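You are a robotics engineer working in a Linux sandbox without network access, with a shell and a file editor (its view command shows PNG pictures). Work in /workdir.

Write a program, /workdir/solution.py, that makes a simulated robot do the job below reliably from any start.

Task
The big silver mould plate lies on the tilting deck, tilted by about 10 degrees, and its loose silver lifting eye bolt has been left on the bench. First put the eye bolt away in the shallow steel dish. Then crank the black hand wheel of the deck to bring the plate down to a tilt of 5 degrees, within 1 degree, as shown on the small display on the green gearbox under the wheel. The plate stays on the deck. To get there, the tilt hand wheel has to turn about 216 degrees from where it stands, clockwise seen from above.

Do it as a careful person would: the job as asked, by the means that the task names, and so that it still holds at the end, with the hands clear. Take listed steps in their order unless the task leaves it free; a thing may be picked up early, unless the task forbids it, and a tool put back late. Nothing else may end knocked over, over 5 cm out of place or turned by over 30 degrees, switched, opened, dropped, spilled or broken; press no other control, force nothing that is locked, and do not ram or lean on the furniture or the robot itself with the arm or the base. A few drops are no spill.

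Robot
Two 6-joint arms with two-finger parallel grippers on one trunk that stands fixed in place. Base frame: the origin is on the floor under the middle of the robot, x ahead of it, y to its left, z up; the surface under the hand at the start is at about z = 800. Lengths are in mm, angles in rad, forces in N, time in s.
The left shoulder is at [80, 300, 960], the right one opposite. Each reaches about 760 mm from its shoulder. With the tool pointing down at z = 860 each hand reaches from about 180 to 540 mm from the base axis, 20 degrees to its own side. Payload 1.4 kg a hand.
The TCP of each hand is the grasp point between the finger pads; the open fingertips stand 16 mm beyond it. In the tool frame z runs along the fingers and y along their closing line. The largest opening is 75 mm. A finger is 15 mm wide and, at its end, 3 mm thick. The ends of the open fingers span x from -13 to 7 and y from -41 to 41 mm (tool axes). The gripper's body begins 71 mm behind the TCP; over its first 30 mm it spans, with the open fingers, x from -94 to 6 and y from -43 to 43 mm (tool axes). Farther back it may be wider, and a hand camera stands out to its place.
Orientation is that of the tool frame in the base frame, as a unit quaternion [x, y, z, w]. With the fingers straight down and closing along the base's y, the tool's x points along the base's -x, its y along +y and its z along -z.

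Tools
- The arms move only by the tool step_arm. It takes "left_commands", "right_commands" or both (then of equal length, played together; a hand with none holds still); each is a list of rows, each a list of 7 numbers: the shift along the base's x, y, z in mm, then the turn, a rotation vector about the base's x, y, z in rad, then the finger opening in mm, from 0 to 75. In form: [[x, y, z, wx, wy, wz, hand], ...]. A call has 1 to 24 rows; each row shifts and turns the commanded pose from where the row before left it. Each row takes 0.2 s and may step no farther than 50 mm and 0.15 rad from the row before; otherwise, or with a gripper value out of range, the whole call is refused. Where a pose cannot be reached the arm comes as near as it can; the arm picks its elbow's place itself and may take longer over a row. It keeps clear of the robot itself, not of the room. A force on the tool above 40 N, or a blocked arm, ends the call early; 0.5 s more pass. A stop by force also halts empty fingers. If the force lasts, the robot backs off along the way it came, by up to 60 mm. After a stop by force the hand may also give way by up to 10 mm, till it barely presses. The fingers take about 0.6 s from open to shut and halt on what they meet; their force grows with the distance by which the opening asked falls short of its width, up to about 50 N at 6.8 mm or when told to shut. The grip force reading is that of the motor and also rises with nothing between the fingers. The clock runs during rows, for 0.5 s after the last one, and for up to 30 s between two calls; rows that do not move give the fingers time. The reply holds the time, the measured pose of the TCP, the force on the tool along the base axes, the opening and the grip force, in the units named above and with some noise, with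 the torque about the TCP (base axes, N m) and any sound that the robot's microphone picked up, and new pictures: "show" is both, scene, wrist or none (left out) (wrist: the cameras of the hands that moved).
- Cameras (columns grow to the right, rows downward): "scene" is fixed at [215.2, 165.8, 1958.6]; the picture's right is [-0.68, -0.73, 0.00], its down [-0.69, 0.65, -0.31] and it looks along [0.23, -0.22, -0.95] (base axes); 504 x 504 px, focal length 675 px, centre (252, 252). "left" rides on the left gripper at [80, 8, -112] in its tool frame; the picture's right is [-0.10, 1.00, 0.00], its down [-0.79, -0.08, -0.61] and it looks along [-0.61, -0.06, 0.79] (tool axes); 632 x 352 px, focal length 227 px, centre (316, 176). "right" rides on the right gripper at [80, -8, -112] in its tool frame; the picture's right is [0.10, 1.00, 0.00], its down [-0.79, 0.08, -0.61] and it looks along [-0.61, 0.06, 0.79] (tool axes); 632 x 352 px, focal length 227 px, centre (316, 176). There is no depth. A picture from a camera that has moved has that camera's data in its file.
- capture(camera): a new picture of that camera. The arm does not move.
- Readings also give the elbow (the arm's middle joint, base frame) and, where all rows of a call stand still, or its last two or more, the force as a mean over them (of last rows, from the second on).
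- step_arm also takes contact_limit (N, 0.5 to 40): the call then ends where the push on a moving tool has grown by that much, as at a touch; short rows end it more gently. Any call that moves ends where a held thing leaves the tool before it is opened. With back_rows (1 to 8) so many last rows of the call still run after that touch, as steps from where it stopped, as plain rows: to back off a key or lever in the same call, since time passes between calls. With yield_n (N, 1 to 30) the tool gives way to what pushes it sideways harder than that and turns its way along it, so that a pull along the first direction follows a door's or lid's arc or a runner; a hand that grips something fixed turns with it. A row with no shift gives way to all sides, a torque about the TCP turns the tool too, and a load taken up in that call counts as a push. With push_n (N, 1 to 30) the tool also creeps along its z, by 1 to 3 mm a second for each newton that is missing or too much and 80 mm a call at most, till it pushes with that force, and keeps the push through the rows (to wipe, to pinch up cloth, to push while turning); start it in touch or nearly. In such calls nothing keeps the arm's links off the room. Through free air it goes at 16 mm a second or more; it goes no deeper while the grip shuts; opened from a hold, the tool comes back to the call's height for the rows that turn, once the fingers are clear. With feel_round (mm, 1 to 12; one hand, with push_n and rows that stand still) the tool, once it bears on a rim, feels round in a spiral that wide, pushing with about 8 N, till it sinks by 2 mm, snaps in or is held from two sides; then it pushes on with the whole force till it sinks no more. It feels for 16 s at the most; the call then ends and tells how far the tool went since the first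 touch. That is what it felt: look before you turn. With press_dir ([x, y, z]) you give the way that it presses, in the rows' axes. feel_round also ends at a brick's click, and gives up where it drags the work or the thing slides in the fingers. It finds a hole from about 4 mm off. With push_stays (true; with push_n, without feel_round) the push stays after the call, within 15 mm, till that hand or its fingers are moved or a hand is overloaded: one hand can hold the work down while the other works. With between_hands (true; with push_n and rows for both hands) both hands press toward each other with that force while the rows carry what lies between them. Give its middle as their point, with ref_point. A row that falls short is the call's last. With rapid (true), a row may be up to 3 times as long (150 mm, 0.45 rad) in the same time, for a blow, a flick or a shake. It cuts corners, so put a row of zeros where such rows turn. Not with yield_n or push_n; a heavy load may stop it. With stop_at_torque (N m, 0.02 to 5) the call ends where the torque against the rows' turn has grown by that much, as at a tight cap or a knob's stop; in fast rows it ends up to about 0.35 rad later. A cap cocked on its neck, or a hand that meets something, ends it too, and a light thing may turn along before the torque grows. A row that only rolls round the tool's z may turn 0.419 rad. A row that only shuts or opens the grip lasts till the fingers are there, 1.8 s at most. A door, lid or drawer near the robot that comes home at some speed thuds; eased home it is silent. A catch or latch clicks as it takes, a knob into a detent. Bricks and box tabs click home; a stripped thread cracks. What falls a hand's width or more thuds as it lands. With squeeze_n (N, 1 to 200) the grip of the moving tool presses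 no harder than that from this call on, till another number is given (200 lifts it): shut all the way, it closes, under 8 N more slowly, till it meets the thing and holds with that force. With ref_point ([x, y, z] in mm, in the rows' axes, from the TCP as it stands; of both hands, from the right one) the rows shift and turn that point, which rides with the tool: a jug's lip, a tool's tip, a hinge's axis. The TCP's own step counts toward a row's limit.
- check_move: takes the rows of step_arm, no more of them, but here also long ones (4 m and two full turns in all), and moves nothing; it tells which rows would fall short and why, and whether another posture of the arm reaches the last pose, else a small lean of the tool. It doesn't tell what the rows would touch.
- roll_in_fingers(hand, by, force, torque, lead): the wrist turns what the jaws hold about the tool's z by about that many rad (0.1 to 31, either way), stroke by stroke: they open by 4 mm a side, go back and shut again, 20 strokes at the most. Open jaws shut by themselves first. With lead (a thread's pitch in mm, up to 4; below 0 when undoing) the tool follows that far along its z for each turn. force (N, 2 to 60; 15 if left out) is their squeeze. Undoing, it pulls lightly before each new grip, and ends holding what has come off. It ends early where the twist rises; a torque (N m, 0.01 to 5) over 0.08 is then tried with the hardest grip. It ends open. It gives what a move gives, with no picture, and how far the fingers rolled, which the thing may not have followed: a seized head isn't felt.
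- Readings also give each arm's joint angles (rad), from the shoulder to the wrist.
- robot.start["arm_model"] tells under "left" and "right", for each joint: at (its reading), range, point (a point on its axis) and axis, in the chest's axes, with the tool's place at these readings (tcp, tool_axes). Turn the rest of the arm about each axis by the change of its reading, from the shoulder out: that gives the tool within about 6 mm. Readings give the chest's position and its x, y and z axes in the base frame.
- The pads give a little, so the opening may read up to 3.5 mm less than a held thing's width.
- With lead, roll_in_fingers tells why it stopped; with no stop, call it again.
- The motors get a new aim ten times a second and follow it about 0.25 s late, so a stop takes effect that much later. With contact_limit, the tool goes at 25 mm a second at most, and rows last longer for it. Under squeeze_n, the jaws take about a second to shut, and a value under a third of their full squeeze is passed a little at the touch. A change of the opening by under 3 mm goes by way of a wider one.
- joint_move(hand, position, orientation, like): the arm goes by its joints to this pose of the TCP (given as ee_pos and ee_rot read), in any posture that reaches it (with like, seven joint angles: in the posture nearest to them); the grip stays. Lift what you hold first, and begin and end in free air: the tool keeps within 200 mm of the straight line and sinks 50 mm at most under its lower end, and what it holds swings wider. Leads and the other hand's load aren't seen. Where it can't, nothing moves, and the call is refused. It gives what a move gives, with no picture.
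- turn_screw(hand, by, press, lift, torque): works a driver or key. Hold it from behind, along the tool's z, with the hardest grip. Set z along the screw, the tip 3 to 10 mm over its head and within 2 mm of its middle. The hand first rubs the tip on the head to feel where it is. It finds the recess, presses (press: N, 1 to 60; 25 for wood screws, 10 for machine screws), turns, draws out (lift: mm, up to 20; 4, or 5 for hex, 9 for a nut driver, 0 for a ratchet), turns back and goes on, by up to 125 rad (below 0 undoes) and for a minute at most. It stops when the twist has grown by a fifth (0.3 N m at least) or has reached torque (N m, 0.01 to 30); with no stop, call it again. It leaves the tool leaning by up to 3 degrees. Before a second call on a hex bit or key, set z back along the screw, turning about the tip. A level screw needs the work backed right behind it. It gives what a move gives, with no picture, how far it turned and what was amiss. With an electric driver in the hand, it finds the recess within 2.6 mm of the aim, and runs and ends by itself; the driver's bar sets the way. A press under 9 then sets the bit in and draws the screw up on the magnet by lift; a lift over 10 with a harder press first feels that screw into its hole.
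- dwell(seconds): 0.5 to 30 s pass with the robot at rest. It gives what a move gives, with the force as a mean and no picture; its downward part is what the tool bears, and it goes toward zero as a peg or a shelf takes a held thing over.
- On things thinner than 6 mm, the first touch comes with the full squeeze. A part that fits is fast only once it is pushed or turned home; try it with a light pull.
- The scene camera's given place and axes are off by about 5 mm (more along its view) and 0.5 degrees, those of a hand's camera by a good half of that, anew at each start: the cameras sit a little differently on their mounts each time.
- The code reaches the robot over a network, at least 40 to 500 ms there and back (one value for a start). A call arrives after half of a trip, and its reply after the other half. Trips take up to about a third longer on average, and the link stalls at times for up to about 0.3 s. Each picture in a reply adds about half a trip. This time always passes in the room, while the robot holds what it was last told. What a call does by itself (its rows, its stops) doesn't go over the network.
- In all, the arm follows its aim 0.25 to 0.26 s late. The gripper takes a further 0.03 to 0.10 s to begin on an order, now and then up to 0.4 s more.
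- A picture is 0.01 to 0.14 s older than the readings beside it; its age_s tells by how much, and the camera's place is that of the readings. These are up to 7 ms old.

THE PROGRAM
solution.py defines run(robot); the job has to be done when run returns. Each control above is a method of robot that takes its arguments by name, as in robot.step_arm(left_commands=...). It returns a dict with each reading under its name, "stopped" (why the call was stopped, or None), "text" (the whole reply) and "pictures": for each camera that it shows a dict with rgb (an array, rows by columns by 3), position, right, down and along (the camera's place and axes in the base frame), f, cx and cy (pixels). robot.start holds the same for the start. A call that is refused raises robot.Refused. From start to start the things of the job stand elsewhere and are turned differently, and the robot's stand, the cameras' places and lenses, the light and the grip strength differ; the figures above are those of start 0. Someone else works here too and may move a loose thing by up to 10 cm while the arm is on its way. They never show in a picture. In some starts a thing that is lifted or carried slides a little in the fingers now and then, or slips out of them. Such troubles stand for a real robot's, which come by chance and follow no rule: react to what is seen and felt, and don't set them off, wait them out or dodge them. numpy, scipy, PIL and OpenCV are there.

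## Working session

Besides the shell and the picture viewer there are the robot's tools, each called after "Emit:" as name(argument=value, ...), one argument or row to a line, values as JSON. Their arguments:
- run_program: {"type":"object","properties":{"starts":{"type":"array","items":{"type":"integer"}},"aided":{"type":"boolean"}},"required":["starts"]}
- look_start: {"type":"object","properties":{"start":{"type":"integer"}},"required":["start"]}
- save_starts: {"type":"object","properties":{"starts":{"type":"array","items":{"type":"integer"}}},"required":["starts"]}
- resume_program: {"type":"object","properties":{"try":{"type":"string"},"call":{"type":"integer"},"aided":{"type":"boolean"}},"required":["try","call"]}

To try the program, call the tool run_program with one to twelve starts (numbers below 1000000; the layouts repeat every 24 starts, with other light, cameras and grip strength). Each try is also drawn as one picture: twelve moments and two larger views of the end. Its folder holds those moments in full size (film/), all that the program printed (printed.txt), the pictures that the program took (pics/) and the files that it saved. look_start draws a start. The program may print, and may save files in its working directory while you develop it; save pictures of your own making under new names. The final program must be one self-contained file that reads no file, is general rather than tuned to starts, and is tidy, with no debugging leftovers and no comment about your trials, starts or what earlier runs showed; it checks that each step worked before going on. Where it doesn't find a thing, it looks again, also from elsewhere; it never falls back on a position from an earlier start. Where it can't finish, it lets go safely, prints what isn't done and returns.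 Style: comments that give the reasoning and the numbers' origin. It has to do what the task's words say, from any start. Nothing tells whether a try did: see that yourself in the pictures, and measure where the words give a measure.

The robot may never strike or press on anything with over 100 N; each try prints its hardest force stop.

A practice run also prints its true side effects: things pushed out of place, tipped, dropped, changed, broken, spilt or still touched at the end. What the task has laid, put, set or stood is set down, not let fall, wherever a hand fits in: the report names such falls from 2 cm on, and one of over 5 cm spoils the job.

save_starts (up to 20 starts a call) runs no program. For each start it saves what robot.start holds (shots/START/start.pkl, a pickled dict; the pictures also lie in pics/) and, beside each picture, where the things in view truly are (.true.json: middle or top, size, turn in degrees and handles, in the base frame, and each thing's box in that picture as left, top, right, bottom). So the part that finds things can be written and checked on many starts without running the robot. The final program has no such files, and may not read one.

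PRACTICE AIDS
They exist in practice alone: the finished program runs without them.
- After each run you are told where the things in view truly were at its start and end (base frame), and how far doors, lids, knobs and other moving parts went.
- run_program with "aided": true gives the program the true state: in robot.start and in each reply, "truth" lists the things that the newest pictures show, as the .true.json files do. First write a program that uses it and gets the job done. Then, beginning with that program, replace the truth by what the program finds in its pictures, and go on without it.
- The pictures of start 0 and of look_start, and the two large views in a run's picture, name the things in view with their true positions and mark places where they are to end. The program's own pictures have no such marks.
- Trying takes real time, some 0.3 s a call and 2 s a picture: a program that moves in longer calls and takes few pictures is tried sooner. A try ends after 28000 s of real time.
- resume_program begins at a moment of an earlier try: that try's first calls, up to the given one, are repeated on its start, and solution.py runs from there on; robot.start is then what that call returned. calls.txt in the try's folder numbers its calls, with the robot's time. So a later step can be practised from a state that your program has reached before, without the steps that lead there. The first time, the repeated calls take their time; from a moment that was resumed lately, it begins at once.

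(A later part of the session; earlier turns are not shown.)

```bash
cd /workdir && cat src/p3_job.py; cat dev/wrap.py
```

```text
# ------------------------------------------------------------------------------------- the job

CARRY = DISH_HEIGHT + 22    # fingertips over the bench: clear of the rim, but no higher
HOVER = 24.0                # last look before touching down
BOLT_OPENING = 36.0         # 14 mm to spare on each side of the shank


class Job:
    def __init__(self, robot):
        self.robot = robot
        self.left, self.right = Arm(robot, "left"), Arm(robot, "right")
        self.room = self.handle = None

    def scene(self):
        return self.robot.capture(camera="scene")["pictures"]["scene"]

    def rest_pose(self, arm, swing=0.0):
        """Drawn in toward the shoulder, out of the scene camera's way and the other arm's."""
        yaw = (0.3 + swing) * (1 if arm is self.left else -1)
        return stance(at_height(arm.chain.points[0] + 240 * heading(yaw), 130), yaw, 0.0)

    def travel(self, arm, goal, speed=150.0):
        """To the goal by the first of some simple routes that keeps clear, else by the clearest."""
        start = arm.pose
        middle = (start + goal) / 2
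        middle[2] = max(start[2], goal[2])
        back = np.r_[-heading(arm.outward(middle[:3])), 0, 0]
        routes = [[], [middle], [np.r_[start[:2], middle[2], start[3:]], middle],
                  [np.r_[start[:2], middle[2], goal[3:]]], [np.r_[goal[:2], middle[2], start[3:]]]]
        routes += [[middle + [-by, 0, 0, 0, 0]] for by in (50, 110)]
        routes += [[raised(start + by * back, lift), raised(goal + by * back, lift)]
                   for by, lift in ((50, 0), (0, 50), (100, 30))]
        enough = min(25, self.room.clearance(arm, [start, goal], arm.grip, self.handle)[0] - 3)
        best, choice = -np.inf, None
        for route in routes:
            corners = [start, *route, goal]
            path = [pose for a, b in zip(corners, corners[1:]) for pose in between(a, b, 25, 0.2)]
            gap, _ = self.room.clearance(arm, path, arm.grip, self.handle)
            if gap > best:
                best, choice = gap, route
            if gap >= enough:
                break
        print(f"travel {arm.side} via {len(choice or [])} gap {best:.0f} enough {enough:.0f}")
        if best < min(enough, 0):
            raise Unfinished(f"the {arm.side} hand has no clear way")
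        return arm.move(*choice, goal, speed=speed)

    def survey(self):
        for swing in (0.0, 0.5):
            for arm in (self.right, self.left):
                arm.move(self.rest_pose(arm, swing))
            picture = self.scene()
            wheel = find_wheel(picture)
            dish = find_dish(picture, at_height((500, -150), 0), 330)
            if wheel and dish is not None:
                self.room, self.handle = Room(wheel[0]), wheel[1]
                self.room.dish = dish
                return
        raise Unfinished("the wheel or the dish is not to be seen")

    # The eye bolt

    def placings(self, pitch):
        """Stances that lay the held bolt in the dish's middle, as (cost, stance)."""

    def plan_placing(self, pitch, ahead, near=None):
        arm, dish = self.right, self.room.dish
        away = heading(bearing(dish - self.room.wheel))
        best, choice = np.inf, None
        near = arm.outward(dish) if near is None else near
        options = [(abs(arm.outward(dish) + swing - near) * 4 + abs(swing) * 3 + abs(tilt) * 50 + aside * 0.5,
                    swing, tilt, aside) for swing in (0, -0.4, 0.4, -0.8, 0.8, 1.2)
                   for tilt in (0, 0.15, 0.3, -0.15) for aside in (0, 10)]
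        for cost, swing, tilt, aside in sorted(options):
            if cost >= best:
                break
            yaw = arm.outward(dish) + swing
            pose = stance(at_height(dish + aside * away - ahead * heading(yaw), DISH_FLOOR_HEIGHT),
                          yaw, pitch + tilt)
            cost += self.risk(arm, [pose, raised(pose, CARRY)], 24)
            if cost < best:
                best, choice = cost, pose
        return best, choice

    def risk(self, arm, stances, opening, handle=True):
        """Zero with 25 mm of room and 0.3 rad of joint travel to spare; a mm short counts 1."""
        gap, slack = self.room.clearance(arm, stances, opening, self.handle if handle else None)
        return max(25 - gap, 0) + 3 * max(8 - gap, 0) + 80 * max(0.3 - slack, 0)

    def plan_grasp(self, eye, along):
        arm = self.right
        grip = at_height(eye + BOLT_GRIP * heading(along), 0)
        outward = arm.outward(grip)
        best, choice = np.inf, None
        for pitch in (0.35, 0.2, 0.5, 0.05, 0.63):
            later = self.plan_placing(pitch, 0)[0] + 15 * abs(pitch - 0.3)
            for flip, skew in itertools.product((0, np.pi), (0, -0.3, 0.3)):
                swing = wrap(along + flip + skew - outward)
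                cost = later + 2 * abs(swing) + 25 * abs(skew)
                if cost < best and abs(swing) < 2.1:
                    pose = stance(grip, outward + swing, pitch)
                    cost += self.risk(arm, [pose, raised(pose, CARRY)], BOLT_OPENING)
                    if cost < best:
                        best, choice = cost, pose
        print("grasp", choice, best)
        return choice

    def pick_bolt(self, eye, along):
        """Returns how far the bolt's middle lies ahead of the fingers, or None if it isn't held."""
        arm = self.right
        arm.grip = BOLT_OPENING
        bench, plan, height = BENCH_Z, None, CARRY
        for _ in range(14):
            grip = eye + BOLT_GRIP * heading(along)
            if plan is None or apart(grip, plan) > 30 or abs(wrap(along - planned_along)) > 0.3:
                plan, planned_along, height = self.plan_grasp(eye, along), along, CARRY
                if plan is None:
                    raise Unfinished("the eye bolt is out of reach")
                if arm.tip[2] < bench + CARRY - 10:
                    arm.shift((bench + CARRY - arm.tip[2]) * UP)
                self.travel(arm, raised(plan, CARRY))
            else:
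                yaw = plan[3] + wrap(along - planned_along)
                target = np.r_[grip[:2], bench + max(height, 12)]
                if arm.tip[2] < bench + 6:
                    arm.shift(18 * UP)
                arm.move(stance(arm.pose[:3] + target - arm.tip, yaw, plan[4]), speed=75)
                arm.settle(target)
                if height == 0:
                    if not arm.touch_down(bench - 20):
                        return None
                    bench = arm.tip[2]
            seen = find_bolt(arm.look(), np.r_[arm.tip[:2], bench + 5], 160)
            print("pick", height, "tip", arm.tip, seen, SCORES[-1])
            if seen is None:
                return None
            eye, along = seen
            miss = eye + BOLT_GRIP * heading(along) - arm.tip
            lengthwise, sideways = miss @ heading(along), miss @ heading(along + np.pi / 2)
            print("   miss", lengthwise, sideways, np.degrees(wrap(along - arm.pose[3], np.pi)))
            if height == 0 and abs(lengthwise) < 9 and abs(sideways) < 8:
                break
            height = HOVER if height == CARRY or np.hypot(lengthwise, sideways) > 18 else 0
        else:
            return None
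        arm.set_grip(0)
        print("shut", arm.opening)
        if arm.opening < 3:
            return None
        return (eye + BOLT_MIDDLE * heading(along) - arm.tip) @ heading(arm.pose[3])

    def place_bolt(self, ahead):
        arm = self.right
        pitch, bench = arm.pose[4], arm.tip[2]
        if not arm.shift((CARRY + 8) * UP) or arm.opening < 3:
            return
        for _ in range(4):
            _, plan = self.plan_placing(pitch, ahead, arm.pose[3])
            if plan is None:
                raise Unfinished("the dish is out of reach")
            plan[2] += bench - BENCH_Z
            over = raised(plan, CARRY)
            if not (self.travel(arm, over, speed=120) and arm.settle(over[:3], 4)):
                return
            dish = find_dish(arm.look(), np.r_[self.room.dish[:2], bench], 130)
            print("place", plan, "tip", arm.tip, "dish", dish, SCORES[-1], arm.opening)
            if dish is None:
                break
            moved, self.room.dish = apart(dish, self.room.dish), dish
            if moved < 8:
                break
        arm.shift((plan[2] + 16 - arm.tip[2]) * UP)
        arm.look()
        print("touch", arm.touch_down(plan[2] - 25), arm.tip, arm.force)
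        arm.look()
        arm.set_grip(24)
        arm.shift((CARRY + 10) * UP)
        arm.look()

    def stow_bolt(self):
        arm = self.right
        for _ in range(5):
            picture = self.scene()
            dish = find_dish(picture, self.room.dish, 150)
            bolt = find_bolt(picture, at_height((450, -100), 5), 380)
            print("scene", dish, bolt, SCORES[-2:])
            self.room.dish = dish
            if apart(bolt[0] + BOLT_MIDDLE * heading(bolt[1]), dish) < 45:
                return
            ahead = self.pick_bolt(*bolt)
            if ahead is not None:
                self.place_bolt(ahead)
            arm.set_grip(BOLT_OPENING)
            if arm.tip[2] < BENCH_Z + CARRY:
                arm.shift((BENCH_Z + CARRY - arm.tip[2]) * UP)
            self.travel(arm, self.rest_pose(arm))
        raise Unfinished("bolt")

    # The wheel

    def look_at_display(self):
        arm = self.left
        display = at_height(self.room.wheel[:2] + DISPLAY_OFFSET, DISPLAY_HEIGHT)
        self.travel(arm, stance(display + [-55, 10, 60], -0.2, 0.7))
        return read_display(arm.look(), display)

    def holding(self, angle, yaw, pitch):
        """The stance with the handle's thickest part between the pads."""
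        top = at_height(self.room.wheel + CRANK_RADIUS * heading(angle), HANDLE_HEIGHT)
        return stance(top - 22 * UP + 21 * (np.sin(pitch) * heading(yaw) - np.cos(pitch) * UP), yaw, pitch)

    def plan_stroke(self, turn, busy):
        angle = bearing(self.handle - self.room.wheel)
        steps = np.linspace(0, turn, int(abs(turn) / 0.15) + 2)
        best, choice = np.inf, None
        for arm, pitch, swing in itertools.product((self.left, self.right), (0.96, 1.12, 1.27), np.arange(-0.75, 0.8, 0.15)):
            first = self.holding(angle, arm.outward(self.handle) + swing, pitch)
            worst = self.risk(arm, [first, backed(first, 60), backed(first, 110)], 75, 0)
            for step in steps[1:]:
                pose = self.holding(angle + step, first[3] + step, pitch)
                if worst - 25 > best or abs(pose[3] - arm.outward(pose[:3])) > 0.8:
                    break
                worst = max(worst, self.risk(arm, [pose, backed(pose, 60)], 75, 0))
                cost = worst - 12 * abs(step) - 4 * (step == turn) + abs(swing + step / 2) + 3 * (arm is not busy)
                if cost < best and (abs(step) > 0.45 or step == turn):
                    best, choice = cost, (arm, first, step)
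                    info = worst
        print("stroke", choice[0].side, choice[1][:3], np.degrees(choice[1][3:]), np.degrees(choice[2]).round(), 'risk', info)
        return choice

    def take_handle(self, arm, plan):
        hold = plan[:3] - self.handle
        arm.grip = 75.0
        self.travel(arm, backed(plan, 110))
        top = self.handle
        for gap in (55, 0):
            seen = find_handle(arm.look(), top)
            print("handle", top, seen, SCORES[-1])
            if seen is None:
                return None
            top = seen
            target = top + hold - gap * heading(plan[3])
            arm.shift(target - arm.tip)
            arm.settle(target, 4)
        arm.set_grip(0)
        print("grip", arm.opening)
        return top

    def stroke(self, arm, turn, top):
        way = np.sign(turn)
        angle = bearing(self.handle - self.room.wheel)
        tcp, axes, q = arm.tcp, arm.axes, arm.q
        inside = axes.T @ (top - 22 * UP - tcp) * [1, 0, 1]
        centre = tcp + axes @ inside - CRANK_RADIUS * heading(angle)
        steps = np.linspace(0, turn, int(abs(turn) / 0.08) + 2)
        poses = []
        for step, push in [(0, PUSH / 2), *((step, PUSH) for step in steps), (turn, PUSH / 2), (turn, 0)]:
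            turned = rotation(step * UP)
            q = arm.chain.inverse(centre + turned @ (tcp - centre), turned @ axes, q)
            if q is None:
                print('no ik'); break
            poses.append(arm.chain.pressing(q, push * heading(angle + step + way * np.pi / 2)))
        arm.follow(poses)
        now = arm.tcp + arm.axes @ inside - centre
        done = turn + wrap(bearing(now) - angle - turn)
        print(f"turned {np.degrees(done):.0f} of {np.degrees(turn):.0f} yaw {np.degrees(rotation_between(axes, arm.axes))} r {np.hypot(*now[:2]):.1f} z {now[2]:.1f}", arm.force, arm.opening, 'lead', arm.aim[0]-arm.tcp)
        self.handle = at_height(self.room.wheel + CRANK_RADIUS * heading(angle + done), HANDLE_HEIGHT)
        arm.pose = arm.read_stance()
        arm.follow([tool_pose(arm.pose)])
        arm.set_grip(75)
        arm.look()
        arm.move(backed(arm.pose, 60), speed=100)
        return done

    def tilt_deck(self):
        self.look_at_display()
        turn, busy = np.radians(-216), self.left
        for _ in range(6):
            if abs(turn) < 0.15:
                break
            arm, plan, span = self.plan_stroke(turn, busy)
            if arm is not busy:
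                self.travel(busy, self.rest_pose(busy))
            busy = arm
            top = self.take_handle(arm, plan)
            turn -= self.stroke(arm, span, top)
            w = find_wheel(self.scene())
            print('scene', w and np.degrees(bearing(w[1]-w[0])), 'reckoned', np.degrees(bearing(self.handle - self.room.wheel)), 'true', true_angle(self.robot))
        if busy is self.right:
            self.travel(busy, self.rest_pose(busy))
        self.look_at_display()
        self.travel(self.left, self.rest_pose(self.left))
        print(find_wheel(self.scene()), self.handle)


def true_angle(robot):
    r=robot.capture(camera='scene')
    return np.degrees(wrap(np.radians([t for t in r['truth'] if t['name']=='tilt hand wheel'][0]['now']-540))) if 'truth' in r else None

PUSH = 8.0
def backed(pose, by):
    return pose + [*(-by * heading(pose[3])), 0, 0]

def run(robot):
    job = Job(robot)
    job.survey()
    job.stow_bolt()
    job.tilt_deck()

# ---- practice only: keep every reply that has a picture
import pickle as _pk, sys as _sys
np.set_printoptions(precision=1,suppress=True,linewidth=170)
_run=run
def run(robot):
    log=[('start',robot.start,{})]
    class W:
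        def __getattr__(s,k): return getattr(robot,k)
        def step_arm(s,**k):
            s.last=robot.step_arm(**k); return s.last
        def capture(s,**k):
            r=robot.capture(**k); f=_sys._getframe(2)
            log.append((f.f_code.co_name,r,{a:b for a,b in f.f_locals.items() if isinstance(b,(int,float,np.ndarray))})); return r
    try: _run(W())
    finally: _pk.dump(log,open('log.pkl','wb'))
```

View /workdir/start0/pics/000_scene.png

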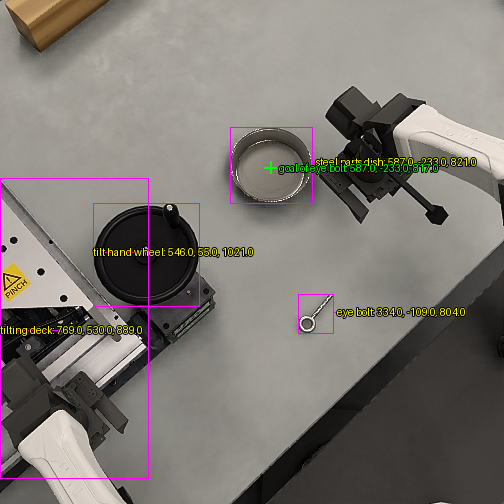

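```bash
cd /workdir && cat dev/bench.py dev/b2.py dev/c1.py dev/c2.py dev/mont.py dev/k4.py dev/base.py; ls runs | tail -30; ls view | tail
```

```text
import sys,json,os,time,pickle,glob; sys.path.insert(0,'dev')
from mont import *
exec(open('src/p0_head.py').read()+open('src/p1_vision.py').read())
def onplane(p,u,v,z):
    d=np.array(p['along'])+np.array(p['right'])*(u-p['cx'])/p['f']+np.array(p['down'])*(v-p['cy'])/p['f']
    return np.array(p['position'])+d*(z-p['position'][2])/d[2]
def items():
    "name, camera, picture, truth dict, locals"
    for i in sorted(map(int,os.listdir('shots'))):
        s=pickle.load(open(f'shots/{i}/start.pkl','rb'))
        for c in('scene','right'):
            yield f's{i}',c,s['pictures'][c],{x['name']:x for x in json.load(open(f'shots/{i}/pics/000_{c}.true.json'))['things']},{},'start'
    for f in sorted(glob.glob('runs/*/log.pkl')):
        if f[5:8] in('003','004','016'): continue
        for k,l in enumerate(pickle.load(open(f,'rb'))[1:]):
            if 'truth' not in l[1]: continue
            (c,p),=l[1]['pictures'].items()
            yield f'{f[5:8]}.{f[14:-8]}.{k}',c,p,{x['name']:x for x in l[1]['truth']},l[2],l[0]
def bolt_set():
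    out=[]
    for n,c,p,t,loc,tag in items():
        if 'eye bolt' not in t or c=='left' or tag not in('start','survey','stow_bolt','pick_bolt','locate'): continue
        b=t['eye bolt']
        if c=='scene': around,reach=at_height((450,-100),5),380
        elif tag=='start':
            continue
        else: around,reach=np.r_[loc['grip'][:2],loc['bench']+5] if 'grip' in loc else at_height(b['centre'],5),160
        pts=level_grid(around,reach+70,1.0); view,seen=sample(p,shade(p),pts)
        r=np.array(b['centre'])-p['position']; mid=p['position']+r*((around[2]-p['position'][2])/r[2] if c=='scene' else 1)
        out.append(dict(n=n,c=c,view=view,seen=seen,reach=reach,mid=(mid-pts[0,0])[:2],yaw=np.radians(b['yaw']),p=p,around=around))
    return out
if __name__=='__main__':
    s=bolt_set(); print(len(s),sum(x['c']=='right' for x in s)); pickle.dump(s,open('/tmp/bolts.pkl','wb'))
from bench import *
S=pickle.load(open('/tmp/bolts.pkl','rb'))
def cands(x,s1=1.,s2=4.,clip=.2,w=2.4,fl=4.6,fw=2.,fa=.7,noise=.02,R=22,N=14,ks=(1,),half=False,W=10,ke=(1,),obl=0,end=0):
    wire=lambda d: bump(d,w)-fa*bump(abs(d)-fl,fw)
    view,seen,reach=x['view'],x['seen'],x['reach']
    ridges=np.clip(blur(view,s1)-blur(view,s2),-clip,clip)*seen
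    radius=np.hypot(*square(R,1.0))
    if obl:
        ray=x['around']-x['p']['position']; ray=ray/np.linalg.norm(ray)*obl
        ring=np.array([EYE_RADIUS*heading(a) for a in np.arange(0,6.28,.08)])
        off=level_grid(np.zeros(3),32,1.)[:,:,None]-ring
        dist=np.sqrt(np.maximum((off**2).sum(3)-(off@ray)**2,0)).min(2)
        eyes=np.max([match(ridges,wire(dist/k),dist<R-EYE_RADIUS,noise) for k in ke],0)
    else: eyes=np.max([match(ridges,wire((radius-EYE_RADIUS)/k),radius<R,noise) for k in ke],0)
    eyes*=(eyes==cv2.dilate(eyes,np.ones((9,9))))&(np.hypot(*square(reach+70,1.0))<reach)
    along,across=np.meshgrid(np.arange(20.,64.,2),np.arange(-W,W+1.))
    yaws=np.radians(np.arange(0.,360.,2))[:,None,None]
    du=along*np.cos(yaws)-across*np.sin(yaws); dv=along*np.sin(yaws)+across*np.cos(yaws)
    out=[]; rows,cols=np.nonzero(eyes>0); o=np.argsort(-eyes[rows,cols])[:N]
    for row,column in zip(rows[o],cols[o]):
        strips=cv2.remap(ridges,(column+du).reshape(len(yaws),-1).astype('f4'),(row+dv).reshape(len(yaws),-1).astype('f4'),cv2.INTER_LINEAR)
        shs=[]
        far=cv2.remap(ridges,(column+du+56*np.cos(yaws)).reshape(len(yaws),-1).astype('f4'),(row+dv+56*np.sin(yaws)).reshape(len(yaws),-1).astype('f4'),cv2.INTER_LINEAR)
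        for k in ks:
            hs=[]
            for m in ([across.ravel()<=0,across.ravel()>=0] if half else [across.ravel()<99]):
                pr=wire(across/k).ravel()[m]; pr=(pr-pr.mean())/pr.std()/pr.size
                hs.append((strips[:,m]@pr-end*np.maximum(far[:,m]@pr,0))/np.hypot(strips[:,m].std(axis=1),noise))
            shs.append(np.min(hs,0))
        sh=np.max(shs,0)
        mid=np.array([column,row])+26.5*np.c_[np.cos(yaws.ravel()),np.sin(yaws.ravel())]
        good=(np.hypot(*(mid-x['mid']).T)<35)&(abs(wrap(yaws.ravel()-x['yaw']))<.3)
        for g in(True,False):
            m=good if g else ~((np.hypot(*(mid-x['mid']).T)<40)&(abs(wrap(yaws.ravel()-x['yaw']))<.5))
            if m.any(): out.append((g,eyes[row,column],sh[m].max()))
    return np.array(out,float)
def ev(ew=.5,show=False,sub=1,**k):
    res=[]
    for x in S[::sub]:
        c=cands(x,**k); sc=np.maximum(c[:,1],0)**ew*np.maximum(c[:,2],0)**(1-ew)
        t=sc[c[:,0]==1].max(initial=0); f=sc[c[:,0]==0].max(); res.append((t,f,x['c']=='scene'))
        if show and (t-f<.15 or t<.5 or f>.48): print(x['n'],x['c'],c[np.argmax(sc*c[:,0])].round(2),c[np.argmax(sc*(1-c[:,0]))].round(2))
    r=np.array(res); o=''
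    for s in(1,0):
        q=r[r[:,2]==s]; o+=f' | true min {q[:,0].min():.2f} p10 {np.percentile(q[:,0],10):.2f} false max {q[:,1].max():.2f} p90 {np.percentile(q[:,1],90):.2f} margin {np.sort(q[:,0]-q[:,1])[:3].round(2)}'
    print(ew,k,'\n   ',o,flush=True)
if __name__=='__main__':
    exec(sys.argv[1])
from bench import *
ims=[];sc=[]
for n,c,p,t,loc,tag in items():
    if 'steel parts dish' not in t or c=='left': continue
    d=np.array(t['steel parts dish']['centre'])
    if c=='scene': f=find_dish(p,at_height((500,-150),0),330,0)
    elif tag=='place_bolt': around=np.r_[d[:2],loc['bench']]; f=find_dish(p,around,130,0)
    else: continue
    if c=='scene': sc.append(SCORES[-1])
    if c=='right' or SCORES[-1]<.42 or apart(f,d)>28:
        z=loc.get('bench',800)
        g=level_grid(np.r_[d[:2],z+42],140,1.4); v=sample(p,p['rgb'],g)[0].copy()
        cv2.circle(v,tuple(((f[:2]-g[0,0,:2])/1.4).astype(int).tolist()),int(74/1.4),(255,0,0),1)
        ims.append(lab(v,f'{n} {SCORES[-1]:.2f} {apart(f,d):.0f}'))
print(len(ims),np.percentile(sc,[0,10,50,90]).round(2)); mont(ims[:49],7,'view/a.png')
import bench
from bench import *
I=[x for x in items() if 'steel parts dish' in x[3] and (x[1]=='scene' or x[5]=='place_bolt')]
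def off(p,d,reach,around,rises):
    # best score away from the dish
    best=0
    for a in np.arange(0,6.28,1.05):
        find_dish(p,np.r_[d[:2],around[2]]+110*heading(a),65,rises,0); best=max(best,SCORES[-1])
    return best
for dark in(1.0,1.2):
    bench.DARK=dark; sc=[];bad=[];hs=[]
    for n,c,p,t,loc,tag in I:
        d=np.array(t['steel parts dish']['centre'])
        if c=='scene':
            f=find_dish(p,at_height((500,-150),0),330,(0,),0); sc.append(SCORES[-1])
            if apart(f,d)>28: bad.append((n,round(SCORES[-1],2)))
        else:
            around=np.r_[d[:2],loc['bench']]; f=find_dish(p,around,130,(-24,-16,-8,0,8,16),0); s=SCORES[-1]
            hs.append((n,round(s,2),round(apart(f,d)),round(off(p,d,130,around,(-16,0)),2)))
    print(dark,np.percentile(sc,[0,5,10,50,90]).round(2),bad); print(' '.join(f'{a}:{b:.2f}/{c}/{d:.2f}' for a,b,c,d in hs))
import pickle,sys,numpy as np,cv2
from PIL import Image
def mont(ims,cols,path,gamma=1.0):
    h=max(i.shape[0] for i in ims); w=max(i.shape[1] for i in ims)
    rows=(len(ims)+cols-1)//cols
    o=np.zeros((rows*h,cols*w,3),'u1')
    for k,i in enumerate(ims):
        if i.ndim==2: i=np.dstack([i]*3)
        o[k//cols*h:k//cols*h+i.shape[0],k%cols*w:k%cols*w+i.shape[1]]=i
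    if gamma!=1: o=((o/255.)**gamma*255).astype('u1')
    Image.fromarray(o).save(path)
def lab(im,t):
    im=im.copy(); cv2.putText(im,str(t),(4,14),0,.5,(255,255,0),1); return im
import pickle,sys,time,json,io,contextlib; sys.path.insert(0,'/workdir')
from solution import *
np.set_printoptions(precision=2,suppress=True,linewidth=170)
st=pickle.load(open('shots/22/start.pkl','rb'))
class R: start=st
job=Job(R); rng=np.random.default_rng(0)
for s in range(24):
    t={x['name']:x for x in json.load(open(f'shots/{s}/pics/000_scene.true.json'))['things']}
    w=np.array(t['tilt hand wheel']['pivot']); job.room=Room(w); job.room.dish=at_height(t['steel parts dish']['centre'],0); job.handle=at_height(w+[6,-60,0],287)
    b=np.array(t['eye bolt']['centre']); out=[]
    for k in range(9):
        for _ in range(50):
            c=b+(k>0)*rng.uniform(50,100)*heading(rng.uniform(0,7)); y=np.radians(t['eye bolt']['yaw'])+(k>0)*rng.uniform(-.3,.3)
            if c[0]>w[0]-320 and job.room.distance(c[None])[0]>45 and apart(c,job.room.dish)>110: break
        f=io.StringIO()
        with contextlib.redirect_stdout(f): p=job.plan_grasp(c-26.5*heading(y),y)
        cost=float(f.getvalue().split()[-1]); out.append(f'{cost:.0f}'+(f'({c[0]:.0f},{c[1]:.0f})' if cost>35 else '')+(f'/p{p[4]}' if p is not None and k==0 else ''))
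    print(s,w[:2],b[:2],job.room.dish[:2],*out)
import pickle
np.set_printoptions(precision=1,suppress=True,linewidth=170)
LOG=[]
def keep(tag,r):
    LOG.append((tag,r)); pickle.dump(LOG,open('log.pkl','wb'))
def truth(r,name):
    for t in r.get('truth',[]) if isinstance(r.get('truth'),list) else r['truth']['things']:
        if t['name']==name: return t
class Arm:
    def __init__(s,robot,side):
        s.robot=robot; s.side=side; s.read(robot.start); s.cp=s.p.copy(); s.cR=s.R.copy(); s.open=75.
    def read(s,r):
        s.r=r; s.p=np.array(r[s.side+'_ee_pos']); s.R=Rot.from_quat(r[s.side+'_ee_rot']).as_matrix()
        s.f=np.array(r[s.side+'_wrist_force']); s.w=r[s.side+'_opening']
    def rows(s,rows,**k):
        r=s.robot.step_arm(**{s.side+'_commands':[[float(x) for x in w] for w in rows]},**k); s.read(r)
        for w in rows: s.cp=s.cp+w[:3]; s.cR=rotv(w[3:6])@s.cR
        print(f"t {r['clock']:.1f} cmd",s.cp,'err',s.p-s.cp,'rot',np.degrees(Rot.from_matrix(s.R@s.cR.T).as_rotvec()),'f',s.f,'w',s.w,r[s.side+'_grip_force'],r['stopped'])
        return r
    def go(s,p,R=None,w=None,step=30,still=0,**k):
        R=s.cR if R is None else R
        if w is not None: s.open=w
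        d=np.array(p)-s.cp; v=Rot.from_matrix(R@s.cR.T).as_rotvec()
        n=int(max(1,np.ceil(np.linalg.norm(d)/step),np.ceil(np.linalg.norm(v)/.12)))
        rows=[np.r_[d/n,v/n,s.open]]*n+[np.r_[np.zeros(6),s.open]]*still
        for i in range(0,len(rows),24): r=s.rows(rows[i:i+24],**k)
        return r
003_start0
004_start0
006_start18
006_start22
006_start3
006_start4
006_start5
006_start6
007_start3
008_start3
009_start22
009_start6
010_start22
010_start6
011_start22
011_start6
012_start22
013_start22
014_start22
015_start22
015_start3
015_start6
016_start10
016_start3
a.png
scene0.png
scene1.png
scene2.png
scene3.png
```

```bash
cd /workdir && ls runs/006_start6 && cat runs/006_start6/printed.txt | tail -30; python - <<'E'
import json,numpy as np
for s in range(24):
    t={x['name']:x for x in json.load(open(f'shots/{s}/pics/000_scene.true.json'))['things']}
    w=np.array(t['tilt hand wheel']['pivot'][:2]); print(s,w,(np.array(t['eye bolt']['centre'][:2])-w).round(),round(t['eye bolt']['yaw']),(np.array(t['steel parts dish']['centre'][:2])-w).round(), [k for k in t if k not in('tilt hand wheel','eye bolt','steel parts dish')])
E
python - <<'E'
import pickle,numpy as np
P=[pickle.load(open(f'/workdir/shots/{s}/start.pkl','rb'))['pictures']['scene'] for s in range(84)]
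a=np.array([[*p['position'],p['f']] for p in P]); print(a.min(0),a.max(0))
E
```

```text
calls.txt
film
film.png
log.pkl
pics
printed.txt
solution.py
pick 64.0 tip [299.5 -64.6 865.7] (array([250.5, -27.6, 805. ]), np.float64(6.178465552059927)) 0.7221605201608603
   miss -11.599126013948592 31.67541542851109 -1.9999999999999265
grasp [291.2 -31.9 800.   -0.1   0.3] 2.6767490441797577
travel right via 0 gap 66 enough 25
pick 64.0 tip [291.3 -33.  864.6] (array([245.3, -29. , 805. ]), np.float64(6.178465552059927)) 0.7541335044439368
   miss -5.16612104001121 -0.8302217288389675 5.088887490341627e-14
pick 24.0 tip [285.4 -32.4 823. ] (array([245.4, -33.4, 805. ]), np.float64(6.178465552059927)) 0.6485368899248815
   miss 1.3236526485366975 -5.175660426074413 5.088887490341627e-14
pick 0 tip [286.  -37.2 812.5] (array([236. , -35.2, 817.5]), np.float64(6.178465552059927)) 0.7275592148821691
   miss -8.935151694948996 -3.237379372646128 5.088887490341627e-14
shut 6.3
travel right via 0 gap 35 enough 25
right arm: stopped in row 8 (right hand): the held thing left the tool; the commanded pose is now the measured one
travel right via 0 gap 47 enough 25
scene [434.  -64.5 800. ] (array([388., -74., 805.]), np.float64(0.06981317007977318)) [np.float32(0.5609751), np.float64(0.8131569504827135)]
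travel left via 0 gap 46 enough 25
crank plan [ 624.3   -1.1 1059.    -0.4    1.1] 17.047474891447294 (np.float64(9.08698912234902), np.float64(0.7158922073774554))
travel left via 1 gap 38 enough 25
handle [ 606.    6. 1087.] [ 593.9    7.4 1112.8] 0.9679295
handle [ 593.9    7.4 1112.8] [ 593.     5.5 1108.6] 0.971785
handle [ 593.     5.5 1108.6] [ 593.3    6.2 1105.1] 0.9673848
grip 21.9
crank -100 lag 14.0 push 12.0 r 63.3 z 1.3 [16.  -7.   1.2] [-2.2 -2.6 -0.7] 21.3
crank -120 lag 9.1 push 18.1 r 59.1 z -0.1 [11.5 -9.   0.3] [-1.5 -1.3 -0.9] 21.7
crank -145 lag 3.1 push 21.6 r 58.9 z -0.7 [ 11.3 -19.    3. ] [-0.7 -0.6 -0.2] 21.6
crank -171 lag 3.1 push 22.3 r 62.2 z -1.9 [ -4.9 -19.6   0.3] [ 0.1 -0.1 -1.1] 21.7
left arm: stopped in row 6 (left hand): the arm was blocked (hand on something outside); the commanded pose is now the measured one
travel left via 0 gap 46 enough 25
travel left via 0 gap 59 enough 25
(array([ 599.5,   65.5, 1028. ]), array([ 540.5,   59.5, 1087. ])) [ 540.7   57.1 1087. ]
0 [545.  65.] [-211. -174.] -83 [  42. -298.] ['tilting deck']
1 [595.  65.] [-136. -118.] 143 [ -31. -333.] []
2 [595.  65.] [-269. -169.] 1 [ -39. -130.] []
3 [545. 115.] [-272.  -96.] 146 [  28. -242.] []
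4 [545.  65.] [-216.  -73.] 30 [-149. -227.] ['tilting deck']
5 [545. 115.] [-279.  -94.] -127 [-107. -137.] []
6 [595.  65.] [-313. -128.] -4 [-170. -130.] []
7 [595.  65.] [-241.  -97.] -74 [ -61. -266.] []
8 [595.  65.] [-249.  -89.] 90 [ -39. -145.] []
9 [595.  65.] [-312. -135.] -164 [ -32. -248.] []
10 [545.  15.] [-263. -129.] -162 [ -87. -210.] ['tilting deck', 'mould plate']
11 [595.  65.] [-266. -161.] 26 [-109. -200.] []
12 [595.  15.] [-309. -125.] -169 [-140. -122.] []
13 [595.  15.] [-241. -205.] -119 [ -75. -305.] []
14 [595. 115.] [-315.  -55.] -81 [ -46. -266.] []
15 [545.  15.] [-280.  -93.] -17 [ -55. -174.] ['tilting deck', 'mould plate']
16 [595.  15.] [-294. -104.] 113 [-135. -212.] []
17 [595. 115.] [-210.  -66.] -64 [-196. -244.] []
18 [545.  15.] [-163. -175.] 142 [   2. -130.] ['tilting deck', 'mould plate']
19 [595.  15.] [-255.  -62.] -4 [-215. -234.] []
20 [595.  15.] [-314. -121.] 118 [-166.  -84.] []
21 [545. 115.] [-192.  -87.] -156 [-183. -247.] []
22 [645.  15.] [-305.  -60.] -140 [ -97. -319.] []
23 [545. 115.] [-215. -131.] -118 [ -23. -340.] []
[  26.1 -303.4 1833.   444.6] [ 618.3  318.9 2312.2  692.4]
```

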